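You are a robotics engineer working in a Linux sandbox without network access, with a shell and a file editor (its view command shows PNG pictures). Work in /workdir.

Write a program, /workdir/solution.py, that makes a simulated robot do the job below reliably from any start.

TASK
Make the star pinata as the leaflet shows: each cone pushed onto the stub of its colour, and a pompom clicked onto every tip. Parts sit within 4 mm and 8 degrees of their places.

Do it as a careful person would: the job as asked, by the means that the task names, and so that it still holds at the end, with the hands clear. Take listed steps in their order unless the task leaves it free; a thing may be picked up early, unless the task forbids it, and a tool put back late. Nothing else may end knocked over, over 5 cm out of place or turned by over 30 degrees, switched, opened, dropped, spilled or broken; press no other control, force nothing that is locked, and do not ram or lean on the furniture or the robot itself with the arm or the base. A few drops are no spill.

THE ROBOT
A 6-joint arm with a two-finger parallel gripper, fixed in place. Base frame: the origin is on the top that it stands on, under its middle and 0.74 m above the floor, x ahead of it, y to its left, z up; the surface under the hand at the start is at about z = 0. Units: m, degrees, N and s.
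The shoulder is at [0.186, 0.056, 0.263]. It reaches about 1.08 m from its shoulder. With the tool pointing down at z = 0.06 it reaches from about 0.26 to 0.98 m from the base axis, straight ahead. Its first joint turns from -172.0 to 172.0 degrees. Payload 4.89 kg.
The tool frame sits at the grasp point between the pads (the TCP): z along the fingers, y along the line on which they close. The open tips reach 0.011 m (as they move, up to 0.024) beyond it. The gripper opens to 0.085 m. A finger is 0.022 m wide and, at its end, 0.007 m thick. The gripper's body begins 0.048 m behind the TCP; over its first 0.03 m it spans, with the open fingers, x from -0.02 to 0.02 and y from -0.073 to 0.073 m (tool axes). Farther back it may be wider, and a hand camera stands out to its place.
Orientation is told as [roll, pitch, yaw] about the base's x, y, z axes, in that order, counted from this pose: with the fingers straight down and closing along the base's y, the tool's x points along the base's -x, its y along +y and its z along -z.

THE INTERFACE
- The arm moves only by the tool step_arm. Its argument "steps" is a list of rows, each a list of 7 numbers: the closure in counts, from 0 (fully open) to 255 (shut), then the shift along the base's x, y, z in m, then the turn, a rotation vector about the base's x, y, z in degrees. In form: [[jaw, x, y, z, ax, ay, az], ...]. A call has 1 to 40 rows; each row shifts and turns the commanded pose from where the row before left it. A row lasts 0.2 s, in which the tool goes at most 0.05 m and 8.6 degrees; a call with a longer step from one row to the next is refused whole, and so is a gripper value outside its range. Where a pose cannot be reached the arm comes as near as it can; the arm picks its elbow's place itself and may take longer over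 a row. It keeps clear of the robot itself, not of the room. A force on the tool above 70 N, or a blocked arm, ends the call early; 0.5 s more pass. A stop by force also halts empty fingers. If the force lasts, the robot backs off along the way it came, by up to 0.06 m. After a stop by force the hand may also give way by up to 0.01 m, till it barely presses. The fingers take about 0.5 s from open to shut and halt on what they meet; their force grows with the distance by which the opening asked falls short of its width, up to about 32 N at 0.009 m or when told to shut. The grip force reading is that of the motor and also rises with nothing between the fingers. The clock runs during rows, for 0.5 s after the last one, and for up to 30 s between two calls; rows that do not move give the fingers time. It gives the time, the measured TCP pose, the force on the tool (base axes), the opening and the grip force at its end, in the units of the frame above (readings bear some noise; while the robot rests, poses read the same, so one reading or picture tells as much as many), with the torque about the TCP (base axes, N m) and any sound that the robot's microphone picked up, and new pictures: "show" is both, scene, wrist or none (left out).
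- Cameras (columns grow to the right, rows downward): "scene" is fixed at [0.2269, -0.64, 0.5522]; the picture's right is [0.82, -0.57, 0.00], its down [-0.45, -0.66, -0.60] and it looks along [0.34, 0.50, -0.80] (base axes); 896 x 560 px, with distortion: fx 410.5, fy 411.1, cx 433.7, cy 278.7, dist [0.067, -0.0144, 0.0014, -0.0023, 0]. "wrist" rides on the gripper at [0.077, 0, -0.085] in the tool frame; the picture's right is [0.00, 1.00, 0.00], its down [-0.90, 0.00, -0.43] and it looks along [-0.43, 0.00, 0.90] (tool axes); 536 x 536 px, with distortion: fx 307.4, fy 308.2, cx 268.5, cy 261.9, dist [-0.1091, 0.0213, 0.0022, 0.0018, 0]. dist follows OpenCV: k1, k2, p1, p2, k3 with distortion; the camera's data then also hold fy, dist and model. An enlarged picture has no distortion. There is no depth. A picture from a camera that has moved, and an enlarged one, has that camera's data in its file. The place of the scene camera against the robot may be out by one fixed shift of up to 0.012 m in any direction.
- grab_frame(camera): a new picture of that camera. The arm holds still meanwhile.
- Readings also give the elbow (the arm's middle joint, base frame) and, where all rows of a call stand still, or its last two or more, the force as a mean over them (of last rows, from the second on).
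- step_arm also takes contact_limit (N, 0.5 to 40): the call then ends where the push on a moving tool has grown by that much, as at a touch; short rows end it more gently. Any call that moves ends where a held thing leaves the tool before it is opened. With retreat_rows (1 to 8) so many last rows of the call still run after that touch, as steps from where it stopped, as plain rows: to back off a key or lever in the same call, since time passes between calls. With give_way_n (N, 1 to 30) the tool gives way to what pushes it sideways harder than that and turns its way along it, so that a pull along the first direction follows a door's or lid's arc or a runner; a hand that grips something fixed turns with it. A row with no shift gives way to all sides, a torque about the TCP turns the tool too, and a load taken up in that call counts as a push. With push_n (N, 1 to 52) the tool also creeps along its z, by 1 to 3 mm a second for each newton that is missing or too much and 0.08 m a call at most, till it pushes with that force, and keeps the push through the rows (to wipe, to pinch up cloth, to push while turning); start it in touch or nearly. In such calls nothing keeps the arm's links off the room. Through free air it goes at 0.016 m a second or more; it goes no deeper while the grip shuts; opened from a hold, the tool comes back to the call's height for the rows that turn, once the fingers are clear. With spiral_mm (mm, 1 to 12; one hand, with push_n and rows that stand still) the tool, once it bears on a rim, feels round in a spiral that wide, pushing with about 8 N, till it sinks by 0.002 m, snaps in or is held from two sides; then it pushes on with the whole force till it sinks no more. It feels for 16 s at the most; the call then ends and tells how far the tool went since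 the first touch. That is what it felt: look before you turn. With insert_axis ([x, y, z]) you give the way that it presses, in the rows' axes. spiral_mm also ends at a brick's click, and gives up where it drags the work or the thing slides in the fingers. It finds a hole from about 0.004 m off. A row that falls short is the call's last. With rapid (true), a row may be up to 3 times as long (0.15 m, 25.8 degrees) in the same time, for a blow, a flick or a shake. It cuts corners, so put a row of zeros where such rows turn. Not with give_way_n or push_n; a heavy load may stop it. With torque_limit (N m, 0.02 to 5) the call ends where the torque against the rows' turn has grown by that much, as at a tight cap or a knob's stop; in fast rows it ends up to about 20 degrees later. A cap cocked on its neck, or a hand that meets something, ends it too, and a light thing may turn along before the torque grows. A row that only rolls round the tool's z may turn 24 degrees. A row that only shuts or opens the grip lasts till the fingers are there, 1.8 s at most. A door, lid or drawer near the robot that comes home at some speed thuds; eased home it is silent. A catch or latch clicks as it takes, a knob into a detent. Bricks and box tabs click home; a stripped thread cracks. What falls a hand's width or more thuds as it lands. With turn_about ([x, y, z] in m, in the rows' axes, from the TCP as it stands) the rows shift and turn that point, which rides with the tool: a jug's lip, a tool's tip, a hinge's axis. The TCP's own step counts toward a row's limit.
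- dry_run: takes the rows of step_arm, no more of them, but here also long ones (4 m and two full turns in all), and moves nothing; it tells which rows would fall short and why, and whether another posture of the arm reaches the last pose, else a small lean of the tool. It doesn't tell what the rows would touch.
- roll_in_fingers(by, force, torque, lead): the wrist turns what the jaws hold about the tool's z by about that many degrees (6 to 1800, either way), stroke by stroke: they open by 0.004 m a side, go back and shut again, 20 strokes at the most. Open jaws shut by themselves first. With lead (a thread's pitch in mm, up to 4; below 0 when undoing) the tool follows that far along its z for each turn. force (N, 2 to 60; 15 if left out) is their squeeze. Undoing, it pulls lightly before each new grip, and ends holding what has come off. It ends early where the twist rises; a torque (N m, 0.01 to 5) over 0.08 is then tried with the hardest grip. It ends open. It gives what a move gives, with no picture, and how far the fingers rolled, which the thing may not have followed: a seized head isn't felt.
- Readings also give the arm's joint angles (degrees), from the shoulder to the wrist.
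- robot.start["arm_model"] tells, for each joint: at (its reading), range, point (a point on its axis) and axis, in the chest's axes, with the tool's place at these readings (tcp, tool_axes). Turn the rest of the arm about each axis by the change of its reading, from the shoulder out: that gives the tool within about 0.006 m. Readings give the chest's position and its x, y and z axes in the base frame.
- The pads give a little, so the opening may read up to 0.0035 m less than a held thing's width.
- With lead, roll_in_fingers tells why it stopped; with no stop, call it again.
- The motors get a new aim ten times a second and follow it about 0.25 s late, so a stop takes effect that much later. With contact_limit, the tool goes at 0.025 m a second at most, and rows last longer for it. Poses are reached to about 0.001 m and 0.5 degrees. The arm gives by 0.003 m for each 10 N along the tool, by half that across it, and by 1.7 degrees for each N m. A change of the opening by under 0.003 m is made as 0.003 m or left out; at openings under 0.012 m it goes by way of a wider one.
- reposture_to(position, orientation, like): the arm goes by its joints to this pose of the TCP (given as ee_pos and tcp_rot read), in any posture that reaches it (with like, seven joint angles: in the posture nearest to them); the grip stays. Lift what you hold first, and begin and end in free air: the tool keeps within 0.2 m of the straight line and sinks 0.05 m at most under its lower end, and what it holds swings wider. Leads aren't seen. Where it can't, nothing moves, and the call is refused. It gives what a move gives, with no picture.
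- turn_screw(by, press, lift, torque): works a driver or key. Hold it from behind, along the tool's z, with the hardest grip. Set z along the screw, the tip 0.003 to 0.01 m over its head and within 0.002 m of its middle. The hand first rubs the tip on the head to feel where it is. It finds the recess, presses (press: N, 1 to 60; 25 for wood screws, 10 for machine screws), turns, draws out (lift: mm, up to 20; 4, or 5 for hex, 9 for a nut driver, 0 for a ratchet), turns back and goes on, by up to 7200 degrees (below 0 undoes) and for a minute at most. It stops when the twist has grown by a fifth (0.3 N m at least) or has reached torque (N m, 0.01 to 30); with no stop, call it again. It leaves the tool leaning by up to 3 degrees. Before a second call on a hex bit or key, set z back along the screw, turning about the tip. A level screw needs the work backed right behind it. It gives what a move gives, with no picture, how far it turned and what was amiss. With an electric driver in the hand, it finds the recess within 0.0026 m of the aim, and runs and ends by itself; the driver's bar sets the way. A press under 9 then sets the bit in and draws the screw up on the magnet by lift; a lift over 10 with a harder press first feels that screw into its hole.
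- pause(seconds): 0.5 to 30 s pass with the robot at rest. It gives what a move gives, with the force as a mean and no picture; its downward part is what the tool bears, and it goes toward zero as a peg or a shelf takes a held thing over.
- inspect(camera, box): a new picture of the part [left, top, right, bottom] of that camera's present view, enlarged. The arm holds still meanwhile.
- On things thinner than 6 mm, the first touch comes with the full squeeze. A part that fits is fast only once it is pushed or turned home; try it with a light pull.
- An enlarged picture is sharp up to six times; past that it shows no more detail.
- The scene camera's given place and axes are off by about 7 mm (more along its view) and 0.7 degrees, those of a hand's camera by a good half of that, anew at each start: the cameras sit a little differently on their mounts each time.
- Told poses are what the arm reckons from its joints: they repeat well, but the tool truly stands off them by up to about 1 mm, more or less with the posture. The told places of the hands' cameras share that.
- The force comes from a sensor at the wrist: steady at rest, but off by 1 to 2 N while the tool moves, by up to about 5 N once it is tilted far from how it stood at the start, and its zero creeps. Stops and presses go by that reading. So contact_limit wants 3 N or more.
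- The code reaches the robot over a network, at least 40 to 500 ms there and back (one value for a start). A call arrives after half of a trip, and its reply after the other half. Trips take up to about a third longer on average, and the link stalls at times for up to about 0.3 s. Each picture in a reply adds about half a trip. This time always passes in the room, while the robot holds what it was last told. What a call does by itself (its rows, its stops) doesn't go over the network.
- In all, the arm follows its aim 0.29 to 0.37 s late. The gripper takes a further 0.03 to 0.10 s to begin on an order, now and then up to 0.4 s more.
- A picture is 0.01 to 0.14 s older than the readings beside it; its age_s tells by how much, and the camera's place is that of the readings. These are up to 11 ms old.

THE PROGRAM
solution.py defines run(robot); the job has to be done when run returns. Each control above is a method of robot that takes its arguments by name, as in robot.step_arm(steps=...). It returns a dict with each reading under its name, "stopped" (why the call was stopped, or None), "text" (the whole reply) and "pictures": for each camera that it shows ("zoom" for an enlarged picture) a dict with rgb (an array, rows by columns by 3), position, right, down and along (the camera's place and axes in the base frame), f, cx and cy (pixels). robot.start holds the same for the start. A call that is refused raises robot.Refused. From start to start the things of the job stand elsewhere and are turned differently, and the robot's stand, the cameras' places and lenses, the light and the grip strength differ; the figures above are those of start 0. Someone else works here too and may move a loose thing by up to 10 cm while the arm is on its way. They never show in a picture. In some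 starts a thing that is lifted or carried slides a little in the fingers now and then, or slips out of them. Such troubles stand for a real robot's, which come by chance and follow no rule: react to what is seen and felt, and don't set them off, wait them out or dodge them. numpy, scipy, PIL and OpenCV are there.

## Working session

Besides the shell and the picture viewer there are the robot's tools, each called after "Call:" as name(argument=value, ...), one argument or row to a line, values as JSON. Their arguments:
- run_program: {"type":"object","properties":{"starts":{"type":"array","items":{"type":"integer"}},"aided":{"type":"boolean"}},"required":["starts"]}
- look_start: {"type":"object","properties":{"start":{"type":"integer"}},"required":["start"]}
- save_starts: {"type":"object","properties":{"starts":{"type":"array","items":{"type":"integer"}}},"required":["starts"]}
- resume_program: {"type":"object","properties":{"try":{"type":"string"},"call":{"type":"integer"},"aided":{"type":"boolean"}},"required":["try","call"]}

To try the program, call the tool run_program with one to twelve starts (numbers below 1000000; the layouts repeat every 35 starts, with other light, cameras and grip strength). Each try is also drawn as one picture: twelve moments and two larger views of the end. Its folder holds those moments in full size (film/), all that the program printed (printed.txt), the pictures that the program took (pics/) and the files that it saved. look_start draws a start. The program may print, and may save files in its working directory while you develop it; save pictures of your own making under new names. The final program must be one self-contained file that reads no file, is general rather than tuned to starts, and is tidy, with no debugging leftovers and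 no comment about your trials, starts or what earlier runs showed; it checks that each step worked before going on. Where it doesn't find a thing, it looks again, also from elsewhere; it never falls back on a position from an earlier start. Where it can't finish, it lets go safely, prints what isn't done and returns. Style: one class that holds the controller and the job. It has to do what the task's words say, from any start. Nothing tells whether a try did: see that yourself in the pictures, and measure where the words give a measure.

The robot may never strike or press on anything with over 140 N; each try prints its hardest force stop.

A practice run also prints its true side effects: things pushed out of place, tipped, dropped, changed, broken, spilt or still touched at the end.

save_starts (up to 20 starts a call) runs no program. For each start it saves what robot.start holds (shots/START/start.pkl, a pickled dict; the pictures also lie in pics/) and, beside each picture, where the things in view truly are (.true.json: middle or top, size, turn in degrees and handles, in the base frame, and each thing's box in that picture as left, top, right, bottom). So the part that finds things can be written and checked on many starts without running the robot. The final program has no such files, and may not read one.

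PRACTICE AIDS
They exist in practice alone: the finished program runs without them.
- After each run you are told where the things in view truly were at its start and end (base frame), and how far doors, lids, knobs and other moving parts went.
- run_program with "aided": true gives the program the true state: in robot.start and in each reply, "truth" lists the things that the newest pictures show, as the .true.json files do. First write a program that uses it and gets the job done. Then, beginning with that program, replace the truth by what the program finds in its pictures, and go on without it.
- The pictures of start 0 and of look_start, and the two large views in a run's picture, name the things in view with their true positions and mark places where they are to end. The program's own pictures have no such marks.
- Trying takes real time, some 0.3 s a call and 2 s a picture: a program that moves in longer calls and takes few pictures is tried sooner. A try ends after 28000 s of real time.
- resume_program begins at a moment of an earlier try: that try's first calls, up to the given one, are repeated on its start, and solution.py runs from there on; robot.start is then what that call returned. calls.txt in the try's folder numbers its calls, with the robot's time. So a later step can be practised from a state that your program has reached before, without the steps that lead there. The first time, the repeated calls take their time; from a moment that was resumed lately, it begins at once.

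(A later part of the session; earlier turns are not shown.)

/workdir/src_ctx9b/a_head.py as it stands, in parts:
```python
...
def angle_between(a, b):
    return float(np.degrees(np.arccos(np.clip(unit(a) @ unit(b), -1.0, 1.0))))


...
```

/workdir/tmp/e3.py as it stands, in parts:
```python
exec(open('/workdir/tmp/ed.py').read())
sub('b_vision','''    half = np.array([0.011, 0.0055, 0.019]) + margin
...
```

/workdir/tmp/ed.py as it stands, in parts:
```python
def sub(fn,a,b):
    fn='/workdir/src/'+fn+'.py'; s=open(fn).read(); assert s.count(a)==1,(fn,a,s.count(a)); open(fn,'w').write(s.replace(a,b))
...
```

```bash
cd /workdir && cat src/f_job.py
```

```text
    # ------------------------------------------------------------------ handling

    def held_piece(self):
        tcp, axes = self.tcp, self.axes
        return piece(self.held.kind, self.held.colour, tcp + axes @ self.held.base,
                     frame_along(axes @ self.held.axis, SLANT))

    def look_again(self, part):
        """A loose part as fresh pictures from above show it."""
        self.look_down_on(part.base, 0.36)
        self.take_stock(self.picture())
        for other in self.loose:
            if (other.kind, other.colour) == (part.kind, part.colour) and np.linalg.norm(other.spot - part.spot) < 0.03:
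                if other.kind == "pompom":
                    vars(other).update(vars(examine(self.picture(other.base, 0.03), other, self.surroundings())))
                return other
        self.lost = part.base
        raise Setback(f"the {part.kind} is not where it was")

    def pick(self, part, held, stub=None):
        """Takes a loose part off the table, for a stub or only to move it."""
        grip, (length, radius, _) = GRIPS[part.kind], RESTING[part.kind]
        tcp, axes = self.best_way(self.ways_to_pick(held, part, self.obstacles(part)))
        self.opening = grip.open
        self.travel(tcp - 0.06 * axes[:, 2], axes)
        view = self.picture(part.base + 0.4 * length * part.axis, max(0.6 * length, radius) + 0.015)
        seen, share = refit([view], part, self.surroundings(), CLOSE_UP)
        others = [other for other in self.loose if other is not part]
        if share < 0.45 or np.linalg.norm(seen.spot - part.spot) > 0.012 or angle_between(seen.axis, part.axis) > 12:
            self.loose, self.lost = others, part.base
            raise Setback(f"the {part.kind} is not where it was")
        twist = turn("z", seen.bearing - part.bearing if part.posture == "lying" else 0.0)
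        tcp, axes = seen.base + twist @ (tcp - part.base), twist @ axes
        self.glide(tcp - 0.06 * axes[:, 2], axes)
        try:
            self.settle(tcp, axes)
            self.set_fingers(grip.shut)
            if not self.fingers_hold(part.kind):
                raise Setback(f"the fingers have missed the {part.kind}")
        except Setback:
            self.let_go(grip.open)
            raise
        self.loose = others
        self.held = Record(kind=part.kind, colour=part.colour, lean=held.lean, stub=stub, tries=0,
                           axis=unit(self.axes.T @ seen.axis * (1, 0, 1)),
                           base=self.axes.T @ (seen.base - self.tcp) * (1, 0, 1))
        self.glide(self.aim[0] + 0.02 * UP)

    def let_go(self, opening):
        """Opens the fingers and draws them back."""
        self.held = None
        self.set_fingers(opening)
        self.glide(self.aim[0] - 0.04 * self.aim[1][:, 2], pace=0.008)

    def measure_held(self):
        """Sees how the part lies in the fingers."""
        held, (length, radius, _) = self.held, RESTING[self.held.kind]
        solid = self.held_piece()
        view = self.picture(solid.origin + 0.5 * length * solid.axes[:, 2], max(0.35 * length, radius) + 0.008)
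        view.blind = view.hand
        if held.kind == "pompom":
            solid, clearness = centre_pompom(view, solid, 0.005)
            seen = clearness > 0.13
        else:
            solid, share = fit_piece([view], solid, solid.origin + min(0.014, length / 2) * solid.axes[:, 2], [],
                                     (0.003, 0.0005, 6.0 if held.kind == "cone" else 0.3), (0.005, 0.0025, 0.0012))
            seen = share > 0.4
        if not seen:
            held.tries = HELD_TRIES
            raise Setback(f"the {held.kind} does not lie in the fingers as it should")
        held.base, held.axis = self.axes.T @ (solid.origin - self.tcp), self.axes.T @ solid.axes[:, 2]

    def free_spots(self, near, room):
        """Points of the table that have room round them, the nearest to a point first."""
        spots = near * (1, 1, 0) + np.pad(np.mgrid[-0.3:0.31:0.02, -0.3:0.31:0.02].reshape(2, -1).T, ((0, 0), (0, 1)))
        spots = spots[(self.inland(spots) > room - 0.008) & (leaflet_distance(self.leaflet, spots) > room)]
        return spots[np.argsort(np.linalg.norm(spots - near * (1, 1, 0), axis=1))]

    def set_down(self, suits=lambda part: True):
        """Stands the held part on a near spot that suits, clear of the star and easy to pick from."""
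        held, obstacles, spots = self.held, self.obstacles(), self.free_spots(self.tcp, 0.04)[::2]
        star = kit_spheres(self.ball, WHOLE, self.loose)
        gaps = (np.linalg.norm(spots[:, None, :2] - star[:, :2], axis=-1) - star[:, 3]).min(1)
        strain = np.maximum(np.abs(np.linalg.norm((spots - SHOULDER)[:, :2], axis=1) - 0.57) - 0.2, 0)
        costs = np.linalg.norm(spots - self.tcp, axis=1) + 2 * strain - 3 * np.minimum(gaps, 0.09)
        upright = abs(held.lean) < STEEPEST_LEAN
        poses, room = ([("upright", 0)], ROOMY) if upright else ([("lying", b) for b in range(0, 360, 60)], 0.008)
        for part in (resting(held.kind, held.colour, spot, *pose)
                     for spot in spots[gaps > 0.04][np.argsort(costs[gaps > 0.04])] for pose in poses):
            ways = self.ways_to_pick(held, part, obstacles)
            if (ways.gaps.max() > 0.008 and suits(part) and most_room(
                    self.ways_to_pick(grip, part, star) for grip in grips_for(held.kind)[:3]) >= room):
                break
        else:
            raise Setback(f"there is no spot to set the {held.kind} down")
        tcp, axes = self.best_way(ways)
        self.travel(tcp + 0.03 * UP, axes)
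        self.glide(tcp - 0.001 * UP, axes, pace=0.002, contact_limit=4.0)
        self.let_go(GRIPS[held.kind].open)
        part.score, part.range = 0.0, 1.0
        self.loose.append(part)

    def sight_poses(self, tcp, axes, seat):
        """Two places near the pose of fitting from which the camera sees a seat from either side."""
        out, side, bearing = (grid.reshape(-1, 1) for grid in np.meshgrid(
            (0.02, 0.04, 0.06, 0.09), (0.04, 0.06, 0.08, 0.1), np.arange(0, 360, 20)))
        places = tcp + out * seat.axis + side * direction(bearing[:, 0]) @ level_frame(seat.axis).T
        spheres = np.vstack([hand_spheres(self.reading["gripper_width"]), self.load()])
        fine = np.all([in_sight((seat.end - depth * seat.axis - places) @ axes, seat.radius, spheres)
                       for depth in (0.0, 0.015)], 0)
        q = joint_angles(places, np.broadcast_to(axes, (len(places), 3, 3)))
        fine[fine] = self.clearance(q[fine], self.opening, self.obstacles(), self.load()) > 0.008
        places = places[fine]
        lines = places + axes @ CAMERA_PLACE - seat.end
        slant = np.degrees(np.arccos(unit(lines) @ seat.axis))
        single = np.minimum(slant, 28) - 100 * np.linalg.norm(lines, axis=1)
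        apart = np.degrees(np.arccos(np.clip(unit(lines) @ unit(lines).T, -1, 1)))
        if not len(places) or apart.max() < 15:
            raise Setback("the camera cannot get a view")
        pair = np.argmax(np.where(apart >= 15, np.minimum(apart, 50) + single + single[:, None], -np.inf))
        return sorted(places[list(divmod(pair, len(places)))], key=lambda place: np.linalg.norm(place - self.tcp))

    def measure_seat(self, stub, tcp, axes):
        """The end and the axis of the stub or pin that the held part goes onto, seen with the hand turned as it
        will be then, so that the camera's errors are the same for both."""
        seat, views = seat_of(self.ball, self.held.kind, stub), []
        for place in self.sight_poses(tcp, axes, seat):
            self.travel(place, axes)
            views.append(self.picture(seat.end - 0.01 * seat.axis, 0.036))
        others = [solid for solid in ball_pieces(self.ball, self.fitted) if solid.colour != stub]
        solid, share = fit_piece(views, seat.piece, seat.end, plain(others),
                                 (0.004, 0.003, 3.0 if self.held.kind == "pompom" else 0.7), (0.007, 0.004, 0.002, 0.001))
        seat.axis = solid.axes[:, 2]
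        seat.end, expected = solid.origin + seat.length * seat.axis, seat.end
        if share < 0.5 or np.linalg.norm(seat.end - expected) > 0.012:
            raise Setback("the ball is not where it was")
        return seat

    def slide(self, seat, line, goal, zero, limit, patience):
        """Slides the held part to a depth on its seat, along a line through a point, and gives way where it rubs.

        Where the force passes the limit (N) it eases off, as often as its patience lasts, and from then on it
        twists the part to and fro. Returns how deep the part is, and whether it was felt to stop there."""
        base, axes = self.tcp + self.axes @ self.held.base, self.aim[1]
        depth, push, twist, drag = (seat.end - base) @ seat.axis, 0.0, 0.0, []
        onward = -seat.axis * np.sign(goal - depth)
        while (seat.end - goal * seat.axis - base) @ onward > 0 and patience > 0 and "snap" not in self.sounds:
            stride = -0.0004 if push > limit else 0.001 if depth < 0.004 or push > 1 else 0.0018
            twist = -twist or 3.0 * (push > limit and self.held.kind != "pompom")
            turned = Rotation.from_rotvec(twist * seat.axis, degrees=True).as_matrix() @ axes
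            shift = 0.6 * across(line - base, seat.axis) + stride * onward + (self.aim[1] - turned) @ self.held.base
            if not self.send([np.append(shift, turn_between(self.aim[1], turned))] + 3 * [np.zeros(6)]):
                break
            base, force = self.tcp + self.axes @ self.held.base, np.array(self.reading["wrist_force"]) - zero
            depth, push, rub = (seat.end - base) @ seat.axis, -force @ onward, across(force, seat.axis)
            line = line + unit(rub) * np.clip(0.0004 * (np.linalg.norm(rub) - 0.5), 0.0, 0.0007)
            if push > limit:
                patience = 0 if goal > depth > seat.depth - 0.002 else patience - 1
            if self.held.kind == "pompom" and -0.0015 < depth < min(goal, 0.006):
                drag.append(push)  # on its pin a pompom runs free; beside it, it shoves the ball along
                patience = 0 if len(drag) >= 5 and np.mean(drag) > 1.1 else patience
        return depth, patience == 0 or "snap" in self.sounds

    def push_on(self, seat, axes, limit):
        """Pushes the held part home, or draws it off again. Returns whether it stays on its seat."""
        pompom, least, offsets = self.held.kind == "pompom", seat.depth - 0.004, [np.zeros(3)]
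        if pompom:
            offsets += list(0.0013 * direction(np.arange(3) * 120 + 60 * self.held.tries) @ level_frame(seat.axis).T)
        for offset in offsets:
            self.settle(seat.end + offset + 0.003 * seat.axis - axes @ self.held.base, axes)
            zero = self.rest()
            depth, stopped = self.slide(seat, seat.end + offset, seat.depth + 0.005, zero, limit, 2 if pompom else 7)
            if stopped and depth > least:
                return True
            if self.slide(seat, self.tcp + self.axes @ self.held.base, -0.003, zero, limit, 7)[1]:
                return True
            if not stopped or depth > seat.depth - 0.005:
                break
            least = max(least, depth + 0.006)
        return False

    def fit(self):
        """Puts the held part on the ball. One that leaves the fingers at its seat is on until a picture says no."""
        held, stub = self.held, self.held.stub
        held.tries += 1
        self.measure_held()
        tcp, axes = self.best_way(self.ways_to_fit(held, stub, self.ball, self.obstacles(stub)))
        seat = self.measure_seat(stub, tcp, axes)
        self.measure_held()
        if angle_between(axes @ held.axis, seat.axis) > 5:
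            raise Setback(f"the {held.kind} has turned in the fingers")
        before = seat.end + 0.025 * seat.axis - axes @ held.base
        self.travel(before, axes)
        self.sounds, stays = "", False
        try:
            stays = self.push_on(seat, axes, 4.0 if stub == "pink" else 2.2)
        finally:
            if stays or not self.held:
                self.fitted.add((held.kind, stub))
                self.clicked |= {stub} if "snap" in self.sounds else set()
                self.let_go(GRIPS[held.kind].open)
        if not stays:
            self.glide(before, axes)
            raise Setback(f"the {held.kind} does not go on")

    def press(self, stub, force):
        """Presses on a pompom with the shut fingers until it clicks or holds a force (N)."""
        axis = star_part(self.ball, "pompom", stub).axis
        tcp, axes = self.best_way(self.ways_to_click(stub, self.ball, self.obstacles(stub)), TIGHT / 2)
        self.opening, self.sounds = 0.0, ""
        self.travel(tcp + 0.03 * axis, axes)
        self.settle(tcp + 0.012 * axis, axes)
        zero = self.rest()
        for _ in range(32 if stub == "pink" else 14):
            self.glide(self.aim[0] - 0.001 * axis)
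            if (self.rest() - zero) @ axis > force or "snap" in self.sounds:
                break
        self.glide(tcp + 0.03 * axis, axes)

    def tap(self, stub):
        """Gives a side pompom a short blow along its pin."""
        axis = star_part(self.ball, "pompom", stub).axis
        tcp, axes = self.best_way(self.ways_to_click(stub, self.ball, self.obstacles(stub)), TIGHT / 2)
        self.opening, self.sounds, start = 0.0, "", tcp + (TAP_SWING - self.overshoot) * axis
        self.travel(start, axes)
        self.settle(start, axes)
        self.send([np.append(way * TAP_STROKE * axis, np.zeros(3)) for way in (-1, 1, 0)], rapid=True)

    def click(self, stub):
        """Clicks home a pompom that sits on its pin."""
        if stub == "pink":
            self.press(stub, 46.0)
        else:
            self.tap(stub)
        if "snap" not in self.sounds:
            self.overshoot = min(self.overshoot + 0.003, 0.022)
            raise Setback("the pompom has not clicked")
        self.clicked.add(stub)

    def shift_ball(self, goal, ways):
        """Takes the ball to a goal: just off the table by its top stub if that is bare, else by pushing a side cone."""
        ball, gripped = self.ball, self.top_is_bare()
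        tcp, axes = self.best_way(ways, TIGHT / 2)
        self.opening = opening = GRIPS["ball"].open if gripped else ASTRIDE_OPENING
        self.travel(tcp - 0.06 * axes[:, 2], axes)
        seen, share = refit_ball([self.picture(tcp, 0.07)], ball, self.fitted, [], (0.006, 0.003))
        if share < 0.4 or np.linalg.norm(seen.centre - ball.centre) > 0.006:
            raise Setback("the ball is not where it was")
        poses = [carried(tcp + gripped * 0.005 * UP, axes, ball, place) for place in places_between(ball, goal)]
        try:
            self.settle(tcp, axes)
            if gripped:
                self.set_fingers(GRIPS["ball"].shut)
            if not ((self.fingers_hold("ball") or not gripped) and self.glide(*poses[0], pace=0.002)
                    and self.send(self.rows_through(poses, 0.006, 6.0 if gripped else 2.0))):
                raise Setback("the ball did not come along")
            self.glide(*carried(tcp, axes, ball, goal), pace=0.0015)
            self.ball = goal
        finally:
            self.let_go(opening)

    def move_ball(self, goals, room_at, least):
        """Takes the ball to the best of some goals, or first a part out of its way. Returns whether it did either."""
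        def in_the_way(part):
            return self.barring(goal, [part]) or (self.room_to_pick(part, kit_spheres(goal, self.fitted, []))
                                                  < TIGHT <= self.room_to_pick(part, self.obstacles(part)))

        goal, ways = self.best_place(goals, room_at, least) or (None, None)
        part = goal and next(filter(in_the_way, self.loose), None)
        if part:
            return self.relocate(part, lambda moved: not in_the_way(moved))
        if goal:
            self.shift_ball(goal, ways)
        return bool(goal)

    def make_room(self):
        """Moves or turns the ball if the hand lacks room round it. Returns whether anything was moved.

        As long as the top stub is bare, the ball goes to a place that serves for all the rest, if there is one."""
        room = self.room_ahead(self.ball) if self.top_is_bare() else ROOMY
        if room < 1.5 * TIGHT and self.move_ball(self.other_spots(), self.room_ahead, max(room + 0.003, TIGHT)):
            return True
        return self.room_now(self.ball) < TIGHT and self.move_ball(self.other_bearings(), self.room_now, TIGHT + 0.002)

    def relocate(self, part, suits=lambda part: True):
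        """Takes a loose part to a better spot, if the hand can get at it. Returns whether it did."""
        if self.room_to_pick(stood_up(part), self.obstacles(part)) < TIGHT:
            return False
        part = stood_up(self.look_again(part))
        self.pick(part, max(grips_for(part.kind),
                            key=lambda held: most_room([self.ways_to_pick(held, part, self.obstacles(part))])))
        self.set_down(suits)
        return True

    def free(self, part):
        """Takes a part to a better spot, or else moves what bars the way to it. Returns whether anything was moved."""
        def room_beside(ball, _=None):
            return self.room_to_pick(part, kit_spheres(ball, self.fitted, []))

        stood_up(part)
        twist = room_beside(None) < 1.5 * TIGHT and self.swing_for(part)
        if twist:
            self.swing_leaflet(self.leaflet, twist)
            return True
        if self.relocate(part):
            return True
        gaps = np.minimum(self.pick_gaps(part, []), ROOMY)
        if gaps.max() >= TIGHT:
            others = [other for other in self.loose if other is not part]
            bars = np.array([self.pick_gaps(part, [other]) < gaps for other in others]).reshape(-1, len(gaps))
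            way = np.argmin(np.where(gaps >= TIGHT, bars.sum(0) - 100 * gaps, np.inf))
            return any(self.relocate(other, lambda moved: self.pick_gaps(part, [moved])[way] > gaps[way])
                       for other, barred in zip(others, bars) if barred[way])
        goals = self.other_spots() if self.top_is_bare() else self.other_bearings()
        return room_beside(None) > TIGHT and self.move_ball(goals, room_beside, TIGHT + 0.002)

    def clear_way(self, step):
        """Sees to it that each loose part can be picked when it is due. Returns whether anything was moved."""
        awkward = [part for part in self.loose if 1.5 * TIGHT > self.room_to_pick(
            part, kit_spheres(self.ball, WHOLE if part.kind == "pompom" else ARMS | self.fitted, []))]
        due = [part for entry in step for part in self.parts_for(*entry)]
        if all(self.room_to_pick(part, self.obstacles(part)) < TIGHT for part in due):
            awkward += due
        return any(self.free(part) for part in awkward)

    # ------------------------------------------------------------------ the job

    def check_star(self, view):
        """Strikes off the parts that a picture of the ball shows not to be on it."""
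        pieces = {entry: part_piece(star_part(self.ball, *entry)) for entry in self.fitted}
        covered = {("rosette", "pink"), ("cone", "pink")} if ("cone", "pink") in self.fitted else set()
        for (kind, stub), solid in pieces.items():
            nearer = [other for other in pieces.values() if distance_to(view, other) < distance_to(view, solid)]
            hidden = sum((silhouette(view, other) for other in nearer), view.blind.astype(np.uint8)) > 0
            body = (silhouette(view, solid) > 0)
            shown = body & ~hidden
            if ((kind, stub) not in covered and shown.sum() > 0.3 * body.sum() > 0
                    and view.masks[solid.colour][shown].mean() < GONE_BELOW[kind]):
                self.fitted.discard((kind, stub))
                self.clicked -= {stub} if kind == "pompom" else set()

    def stands_proud(self, view, stub):
        """Whether a picture from above shows that a side cone with its pompom has crept out on its stub."""
        pompom, cone = (part_piece(star_part(self.ball, kind, stub)) for kind in ("pompom", "cone"))
        seen, share = fit_piece([view], pompom, pompom.origin, plain([cone]), (0.003, 0.006, 0.1),
                                (0.008, 0.004, 0.002, 0.0015))
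        shift, ray = seen.origin - pompom.origin, pompom.origin - view.eye
        return share > 0.5 and (shift - ray * shift[2] / ray[2]) @ pompom.axes[:, 2] > 0.0035

    def fetch(self, step):
        """Picks up a part of a step and fits it, or sets it down where it can be gripped the way its stub needs."""
        stub, part, held = self.choose(step, self.look_again(self.choose(step)[1]))
        self.pick(part, held, stub)
        if self.ways_to_fit(self.held, stub, self.ball, self.obstacles(stub)).gaps.max() >= TIGHT:
            self.fit()
            return
        grips = [grip for grip in grips_for(part.kind)[:5]
                 if self.ways_to_fit(grip, stub, self.ball, self.obstacles(stub)).gaps.max() > TIGHT]
        self.set_down(lambda moved: not grips or moved.posture == "lying"
                      or most_room(self.ways_to_pick(grip, moved, self.obstacles()) for grip in grips) > 0.008)

    def advance(self):
        """Does the next thing that is to be done. Returns whether there was any."""
        if not self.leaflet:
            self.find_room()
        if not self.calibrated:
            self.calibrate()
        if self.held and self.held.tries >= HELD_TRIES:
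            self.set_down()
        view = self.look_at_ball()
        self.check_star(view)
        if not self.steps_left():
            proud = [stub for stub in STUB_BEARING if self.stands_proud(view, stub) and stub not in self.pressed]
            if proud:
                self.pressed.add(proud[0])
                self.press(proud[0], 2.2)
            return bool(proud)
        step = self.steps_left()[0]
        if self.held:
            self.fit() if (self.held.kind, self.held.stub) in step else self.set_down()
        elif step[0] in self.fitted:
            self.make_room() or self.click(step[0][1])
        else:
            if self.missing() or self.setbacks > 2:
                self.survey(lambda views: not self.missing(), 0.42, self.lost)
            self.clear_way(step) or self.make_room() or self.fetch(step)
        return True

    def put_away(self):
        """Leaves what the fingers hold on the table."""
        try:
            self.set_down()
        except Setback:
            self.glide(self.tcp + max(0.0, 0.35 - self.tcp[2]) * UP)
            spots = self.free_spots(np.append(np.mean(self.ground, 0), 0.0), 0.06)
            spot = spots[np.argmax(np.linalg.norm(spots - self.ball.centre, axis=1) > 0.25)]
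            self.glide(spot + self.tcp[2] * UP)
            self.glide(spot, pace=0.004, contact_limit=4.0)
            self.let_go(FULL_OPENING)

    def make(self):
        """Works through the leaflet, trying again after setbacks as long as there is progress."""
        most, rounds, reason = 0, 0, "it took too many tries"
        while self.setbacks < 12 and rounds < 25:
            try:
                if not self.advance():
                    return
            except Setback as setback:
                self.setbacks, reason = self.setbacks + 1, setback
            rounds += 1
            if len(self.fitted) + len(self.clicked) > most:
                most, rounds, self.setbacks = len(self.fitted) + len(self.clicked), 0, 0
        with suppress(Setback):
            if self.held:
                self.put_away()
        print(f"Not finished, as {reason}. Not done:",
              ", ".join(f"{kind} on {stub}" for step in STEPS for kind, stub in step
                        if (kind, stub) not in self.fitted or (kind == "pompom" and stub not in self.clicked)))


def run(robot):
    Pinata(robot).make()
```

```bash
cd /workdir && cat src/z_debug.py | head -130; cat tmp/sb.sh; ls runs | tail -30
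```

```text
# ---- development layer
import pickle, time, traceback
np.set_printoptions(suppress=True,precision=4,linewidth=170)
LOG=open('log.txt','w'); ME=[None]; COUNT=[0]
def log(*a):
    print('[%.0f]'%ME[0].reading['time'],*a,file=LOG,flush=True)
def mm(v): return (np.asarray(v)*1000).round(1).tolist()
def draw(v,pieces):
    im=v.rgb[:,:,::-1].copy(); im[v.blind]=im[v.blind]//2+30
    for s in pieces: cv2.drawContours(im,cv2.findContours(silhouette(v,s),cv2.RETR_LIST,cv2.CHAIN_APPROX_NONE)[0],-1,(255,255,0),1)
    return im
def snap(tag,v,pieces): cv2.imwrite('v%03d_%s.jpg'%(v.n,tag),draw(v,pieces),[1,80])
_picture=Pinata.picture
def picture(s,*a,**k):
    v=_picture(s,*a,**k); COUNT[0]+=1; v.n=COUNT[0]
    d={k:x for k,x in vars(v).items() if k not in('masks','hue','tone','hand')}; d['blind']=np.packbits(v.blind); d['rgb']=cv2.imencode('.jpg',v.rgb,[1,97,cv2.IMWRITE_JPEG_SAMPLING_FACTOR,cv2.IMWRITE_JPEG_SAMPLING_FACTOR_444])[1]; d['truth']=s.robot.truth
    d['state']=dict(ball=s.ball and vars(s.ball),leaflet=s.leaflet and vars(s.leaflet),fitted=set(s.fitted),held=s.held and vars(s.held),mount=s.mount,loose=[vars(p) for p in s.loose],width=s.reading['gripper_width'])
    pickle.dump(d,open('v%03d.pkl'%v.n,'wb')); return v
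Pinata.picture=picture
_send=Pinata.send
def send(s,rows,**o):
    ok=_send(s,rows,**o)
    if not ok: log('CUT',s.joints,s.reading['stopped'],[l for l in s.reading['text'].split('\n') if not l.startswith(('ee_','tcp_','wrist_t','joint','elbow','chest','time'))][:6])
    TR.append((s.tcp,np.array(s.reading['wrist_force'])))
    if s.reading.get('heard'): log('heard',s.reading['heard'])
    return ok
Pinata.send=send
_setback=Setback.__init__
def setback(e,*a): _setback(e,*a); log('SETBACK',*a,[f.name+':%d'%f.lineno for f in traceback.extract_stack()[-5:-1]])
Setback.__init__=setback
_init=Pinata.__init__
class Proxy:
    def __init__(p,r): p.r=r; p.n=0; p.truth=None; p.start=r.start; p.Refused=r.Refused
    def __getattr__(p,k):
        def f(**a):
            r=getattr(p.r,k)(**a); p.n+=1; p.truth=r.get('truth'); return r
        return f
def init(s,robot):
    import os
    res=robot.start['time']>0 and pickle.load(open('/workdir/tmp/resume.pkl','rb'))
    if res: robot.start['pictures']={'wrist':res['lens']}; robot.start={**res['reading'],**robot.start}
    _init(s,Proxy(robot)); ME[0]=s
    if res: s.robot.n=res.pop('n'); COUNT[0]=res.pop('count'); res.pop('reading'); res.pop('aim',0); vars(s).update(res)
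_advance=Pinata.advance
def advance(s):
    d={k:v for k,v in vars(s).items() if k!='robot'}; d['n']=s.robot.n; d['count']=COUNT[0]; d['reading']={k:v for k,v in s.reading.items() if k!='pictures'}
    pickle.dump(d,open('s%04d.pkl'%s.robot.n,'wb')); log('---- call',s.robot.n,'fitted',len(s.fitted),'clicked',len(s.clicked)); return _advance(s)
Pinata.advance=advance
Pinata.__init__=init
def wrap(name,before=None,after=None):
    f=getattr(Pinata,name)
    def g(s,*a,**k):
        if before: log(name,before(s,*a,**k))
        r=f(s,*a,**k)
        if after: log(name,'->',after(s,r,*a,**k))
        return r
    setattr(Pinata,name,g)
_fit_piece=fit_piece
def fit_piece(views,solid,pivot,others,spread,reaches):
    r,share=_fit_piece(views,solid,pivot,others,spread,reaches); l=solid.axes.T@(pivot-solid.origin)
    log('  fit_piece',solid.colour,[v.n for v in views],'shift',mm(r.origin+r.axes@l-pivot),'tilt %.1f share %.2f'%(angle_between(r.axes[:,2],solid.axes[:,2]),share))
    for v in views: snap('piece',v,[r])
    return r,share
_centre=centre_pompom
def centre_pompom(v,solid,reach):
    r,c=_centre(v,solid,reach); log('  rings',v.n,mm((r.origin-solid.origin)@frame_along(r.axes[:,2],v.tool[1][:,1])[:,:2]),'%.2f'%c); snap('piece',v,[r]); return r,c
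_examine=examine
def examine(view,part,others):
    global QUIET
    QUIET=True; r=_examine(view,part,others); QUIET=False
    log('  examine',view.n,mm(r.spot),r.posture,round(r.bearing)); snap('part',view,[part_piece(r)])
    return r
_refit=refit; QUIET=False
def refit(views,part,others,reaches):
    r,share=_refit(views,part,others,reaches)
    if reaches is CLOSE_UP and not QUIET: log('  refit',views[0].n,mm(r.spot-part.spot),'share %.2f'%share,r.posture,round(r.bearing)); snap('part',views[0],[part_piece(r)])
    return r,share
_find_leaflet=find_leaflet
def find_leaflet(views,ball,others):
    r=_find_leaflet(views,ball,others)
    if r:
        A=turn('z',r.bearing); e=np.linspace(r.foot+A@(.21,.1485,0),r.foot+A@(-.21,.1485,0),99)
        log('  leaflet',[v.n for v in views],mm(r.foot[:2]),'%.1f share %.2f score %.0f d %.3f'%(r.bearing,r.share,r.score,np.linalg.norm((e-SHOULDER)[:,:2],axis=1).min()))
        for v in views: snap('leaf',v,leaflet_pieces(r))
    return r
wrap('find_room',after=lambda s,r:('leaflet',s.leaflet.foot[:2].round(3),round(s.leaflet.bearing),len(s.loose),s.missing()))
wrap('swing_leaflet',before=lambda s,l,t:(mm(l.foot[:2]),round(l.bearing,1),s.swung,t),after=lambda s,r,l,t:mm(s.tcp))
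wrap('calibrate',after=lambda s,r:(mm(s.mount[:3]),s.mount[3:].round(2)))
wrap('look_at_ball',after=lambda s,r:(r.n,mm(s.ball.centre[:2]),round(float(s.ball.bearing)%360,1),snap('ball',r,ball_pieces(s.ball,s.fitted)) or len(s.loose)))
wrap('pick',before=lambda s,p,h,*a:(p.kind,p.colour,p.posture,mm(p.spot),h.lean,a),after=lambda s,r,p,h,*a:(s.reading['gripper_width'],s.reading['grip_force']))
wrap('fit',before=lambda s:(s.held.kind,s.held.stub)); wrap('set_down',after=lambda s,r,*a:mm(s.loose[-1].spot)); wrap('survey',before=lambda s,e,*a:(s.missing()[:3],a),after=lambda s,r,*a:(len(r),s.missing()[:3]))
wrap('click',before=lambda s,stub:(stub,s.overshoot)); wrap('press',before=lambda s,*a:a,after=lambda s,r,*a:s.sounds)
wrap('shift_ball',before=lambda s,g,w:(s.top_is_bare(),mm(s.ball.centre[:2]),round(s.ball.bearing%360),'to',mm(g.centre[:2]),round(g.bearing%360),mm(w.gaps.max())))
_make_room=Pinata.make_room
def make_room(s):
    t=time.process_time()
    try: return _make_room(s)
    finally:
        if time.process_time()-t>3: log('  make_room cpu %.0f'%(time.process_time()-t))
Pinata.make_room=make_room
_proud=Pinata.stands_proud
def stands_proud(s,v,stub):
    r=_proud(s,v,stub); r and log('PROUD',stub); return r
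Pinata.stands_proud=stands_proud
_rest=Pinata.rest; TR=[]
def rest(s): F=_rest(s); TR[:]=[(s.tcp,F)]; return F
Pinata.rest=rest
_slide=Pinata.slide
def slide(s,seat,line,goal,zero,limit,pat):
    TR.clear(); p0=s.tcp; d=st=None
    try: d,st=_slide(s,seat,line,goal,zero,limit,pat); return d,st
    finally:
        A=level_frame(seat.axis); log('  slide%s %s/%.1f'%('' if goal>0 else '-off',d and round(d*1e3,1),seat.depth*1e3),st,'end(h,v)',mm((s.tcp-p0)@A[:,:2]),' '.join('%.0f(%.1f,%.1f):%.1f(%.1f,%.1f)'%(*(1e3*(p-p0)@A*(1,1,-1))[[2,0,1]],*((F-zero)@A)[[2,0,1]]) for p,F in TR if np.linalg.norm(F-zero)>1.0))
Pinata.slide=slide
_check=Pinata.check_star
def check_star(s,v):
    f=set(s.fitted); _check(s,v)
    if f!=s.fitted: log('STRUCK OFF',f-s.fitted)
Pinata.check_star=check_star
_run=run
def run(robot):
    t=time.process_time(); open('t0.txt','w').write(str(time.time()))
    try: _run(robot)
    finally:
        s=ME[0]; L=open('log.txt').read(); print('fitted',len(s.fitted),'clicked',len(s.clicked),'setbacks',L.count('SETBACK'),'pics',COUNT[0],'cpu %.0f'%(time.process_time()-t))
#!/bin/bash
# setbacks of runs
for r in "$@"; do echo "== $r"; grep "INJECT\|SETBACK\|STRUCK\|CUT\|shift_ball\|swing_leaflet (\|set_down\|PROUD\|make_room" $r/log.txt | sed "s/'g:[0-9]*', //g; s/'advance:[0-9]*', //g; s/'make:[0-9]*', //; s/SETBACK //; s/'wrist_force.*grip_force: [0-9.]*', //" | cut -c1-150; done
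034_start33
035_start33
036_start33
037_start33
038_start33
039_start33
040_start33
041_start33
042_start33
043_start33
044_start33
045_start33
046_start16
046_start17
046_start46
046_start5
046_start9
047_start12
047_start14
047_start15
047_start18
047_start19
047_start20
047_start21
047_start8
048_start12
048_start14
048_start15
048_start18
048_start8
```

```bash
cd /workdir && grep -n -i -A3 "rosette" runs/048_start15/log.txt | head -60; df -h /workdir | tail -1
```

```text
101:[825] pick ('rosette', 'yellow', 'upright', [487.6, -887.0], 24, ('pink',))
102-[829]   refit 92 [0.7, 2.0] share 0.43 upright 0
103:[829] SETBACK the rosette is not where it was ['advance:1914', 'fetch:1881', 'g:2006', 'pick:1559']
104-[829] ---- call 493 fitted 6 clicked 0
105-[838] look_at_ball -> (94, [432.1, -290.1], 113.9, 8)
106:[838] survey ([('rosette', 'yellow')], (0.42, array([ 0.4876, -0.887 ,  0.    ])))
107-[844] survey -> (1, [])
108:[848] pick ('rosette', 'yellow', 'upright', [487.9, -887.5], 24, ('pink',))
109-[851]   refit 97 [0.6, 2.0] share 0.48 upright 0
110-[861] pick -> (0.0536, 34.9)
111:[861] fit ('rosette', 'pink')
112-[862]   fit_piece yellow [98] shift [-0.8, -1.7, 0.5] tilt 0.0 share 0.80
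113-[873]   fit_piece pink [99, 100] shift [-0.2, 0.6, 0.6] tilt 0.4 share 0.83
114-[875]   fit_piece yellow [101] shift [-0.4, -0.2, 0.5] tilt 0.0 share 0.83
/dev/vda        252G  7.6G   74G  10% /
```

```bash
cd /workdir && grep -h -A5 "pick ('rosette'" runs/0{24,26,31,32,46,48}_*/log.txt | grep "refit\|fit_piece yellow" | awk '{print}' | cut -c1-100
```

```text
[865]   refit 110 [-2.6, -0.4] share 0.66
[872]   fit_piece yellow [111] shift [-0.4, -0.8, 0.3] tilt 0.1 share 0.63
[670]   refit 79 [-1.6, -1.5] share 0.59
[680]   fit_piece yellow [80] shift [0.2, 0.6, 0.5] tilt 0.1 share 0.65
[616]   refit 69 [0.1, 0.8] share 0.69
[628]   fit_piece yellow [70] shift [-0.0, 0.5, 0.5] tilt 0.1 share 0.75
[539]   refit 68 [0.5, -0.5] share 0.59
[548]   fit_piece yellow [69] shift [-0.2, 0.9, 0.4] tilt 0.1 share 0.76
[699]   refit 89 [-0.5, -0.8] share 0.56
[706]   fit_piece yellow [90] shift [-0.1, 0.2, 0.5] tilt 0.1 share 0.67
[641]   refit 76 [0.6, -0.3] share 0.61
[651]   fit_piece yellow [77] shift [-0.5, -0.6, 0.7] tilt 0.2 share 0.78
[610]   refit 89 [0.1, -1.5] share 0.56 upright 0
[616]   fit_piece yellow [90] shift [0.7, -0.1, 0.5] tilt 0.1 share 0.77
[678]   refit 90 [-0.0, -0.9] share 0.59 upright 0
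[688]   fit_piece yellow [91] shift [0.6, 0.2, 0.8] tilt 0.2 share 0.73
[627]   refit 73 [-0.1, -0.9] share 0.60 upright 0
[635]   fit_piece yellow [74] shift [-0.1, -0.1, 0.4] tilt 0.0 share 0.71
[567]   refit 73 [-0.7, 0.7] share 0.67 upright 0
[574]   fit_piece yellow [74] shift [-0.3, 0.1, 0.6] tilt 0.2 share 0.69
[830]   refit 102 [-1.0, 0.3] share 0.63 upright 0
[839]   fit_piece yellow [103] shift [-0.3, -0.2, 0.6] tilt 0.1 share 0.77
[814]   refit 79 [0.4, -3.0] share 0.75 upright 0
[828]   fit_piece yellow [80] shift [1.1, 0.0, 0.3] tilt 0.0 share 0.79
[847]   refit 90 [0.6, -1.4] share 0.64 upright 0
[860]   fit_piece yellow [91] shift [1.6, -0.3, 0.3] tilt 0.0 share 0.69
[1150]   refit 141 [-0.9, 2.0] share 0.60 upright 0
[1160]   fit_piece yellow [142] shift [0.5, 0.3, 0.4] tilt 0.1 share 0.64
[724]   refit 80 [0.7, -0.6] share 0.51 upright 0
[732]   fit_piece yellow [81] shift [-0.2, 0.2, 0.4] tilt 0.1 share 0.71
[782]   refit 91 [1.8, 0.6] share 0.58 upright 0
[793]   fit_piece yellow [92] shift [-0.4, -0.1, 0.6] tilt 0.1 share 0.76
[750]   refit 87 [0.0, -0.8] share 0.69 upright 0
[756]   fit_piece yellow [88] shift [0.8, -0.4, 0.6] tilt 0.1 share 0.78
[648]   refit 82 [-1.9, 1.6] share 0.63 upright 0
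[656]   fit_piece yellow [83] shift [0.6, -0.9, 0.5] tilt 0.1 share 0.75
[1006]   refit 115 [2.2, -1.6] share 0.61 upright 0
[1014]   fit_piece yellow [116] shift [0.9, 0.1, 0.4] tilt 0.1 share 0.61
[876]   refit 107 [1.6, -1.3] share 0.53 upright 0
[886]   fit_piece yellow [108] shift [-0.2, 0.1, 0.4] tilt 0.1 share 0.68
[857]   refit 103 [0.6, -0.0] share 0.52 upright 0
[865]   fit_piece yellow [104] shift [0.2, -0.0, 0.6] tilt 0.1 share 0.81
[881]   refit 108 [0.3, -0.7] share 0.52 upright 0
[891]   fit_piece yellow [109] shift [-0.0, 0.2, 0.7] tilt 0.2 share 0.79
[629]   refit 77 [0.1, -0.7] share 0.58 upright 0
[640]   fit_piece yellow [78] shift [0.1, 0.4, 0.6] tilt 0.2 share 0.76
[933]   refit 98 [1.4, -1.5] share 0.65 upright 0
[947]   fit_piece yellow [99] shift [0.0, -0.4, 0.3] tilt 0.1 share 0.68
[674]   refit 77 [-0.8, 1.5] share 0.57 upright 0
[684]   fit_piece yellow [78] shift [0.5, -0.1, 0.6] tilt 0.1 share 0.70
[674]   refit 80 [-0.6, 1.2] share 0.62 upright 0
[684]   fit_piece yellow [81] shift [-0.7, -0.5, 0.7] tilt 0.2 share 0.74
[829]   refit 92 [0.7, 2.0] share 0.43 upright 0
[851]   refit 97 [0.6, 2.0] share 0.48 upright 0
[862]   fit_piece yellow [98] shift [-0.8, -1.7, 0.5] tilt 0.0 share 0.80
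[638]   refit 83 [0.5, 0.5] share 0.58 upright 0
[644]   fit_piece yellow [84] shift [-0.1, -1.0, 0.5] tilt 0.1 share 0.78
[597]   refit 73 [0.9, -1.1] share 0.68 upright 0
[608]   fit_piece yellow [74] shift [0.7, 0.7, 0.5] tilt 0.1 share 0.76
```

View /workdir/start0/pics/000_scene.png

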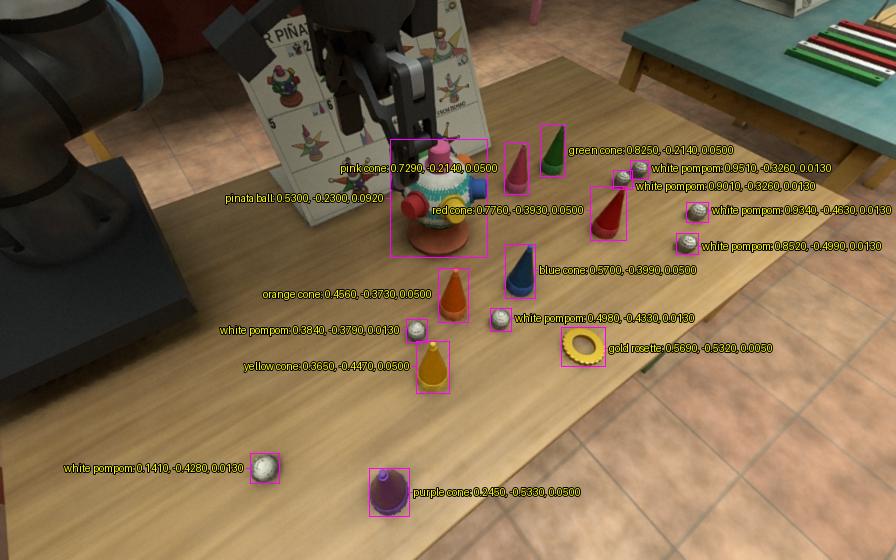

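```bash
cd /workdir && python - <<'E'
exec(open('/workdir/tmp/ed.py').read())
sub('f_job','''        if share < 0.45 or np.linalg.norm(seen.spot - part.spot) > 0.012 or angle_between(seen.axis, part.axis) > 12:
''','''        if (share < (0.3 if part.kind == "rosette" else 0.45)  # the rosette's teeth fray its outline
                or np.linalg.norm(seen.spot - part.spot) > 0.012 or angle_between(seen.axis, part.axis) > 12):
''')
E
./build.sh src/z_debug.py
```

```text
2078 solution.py
```

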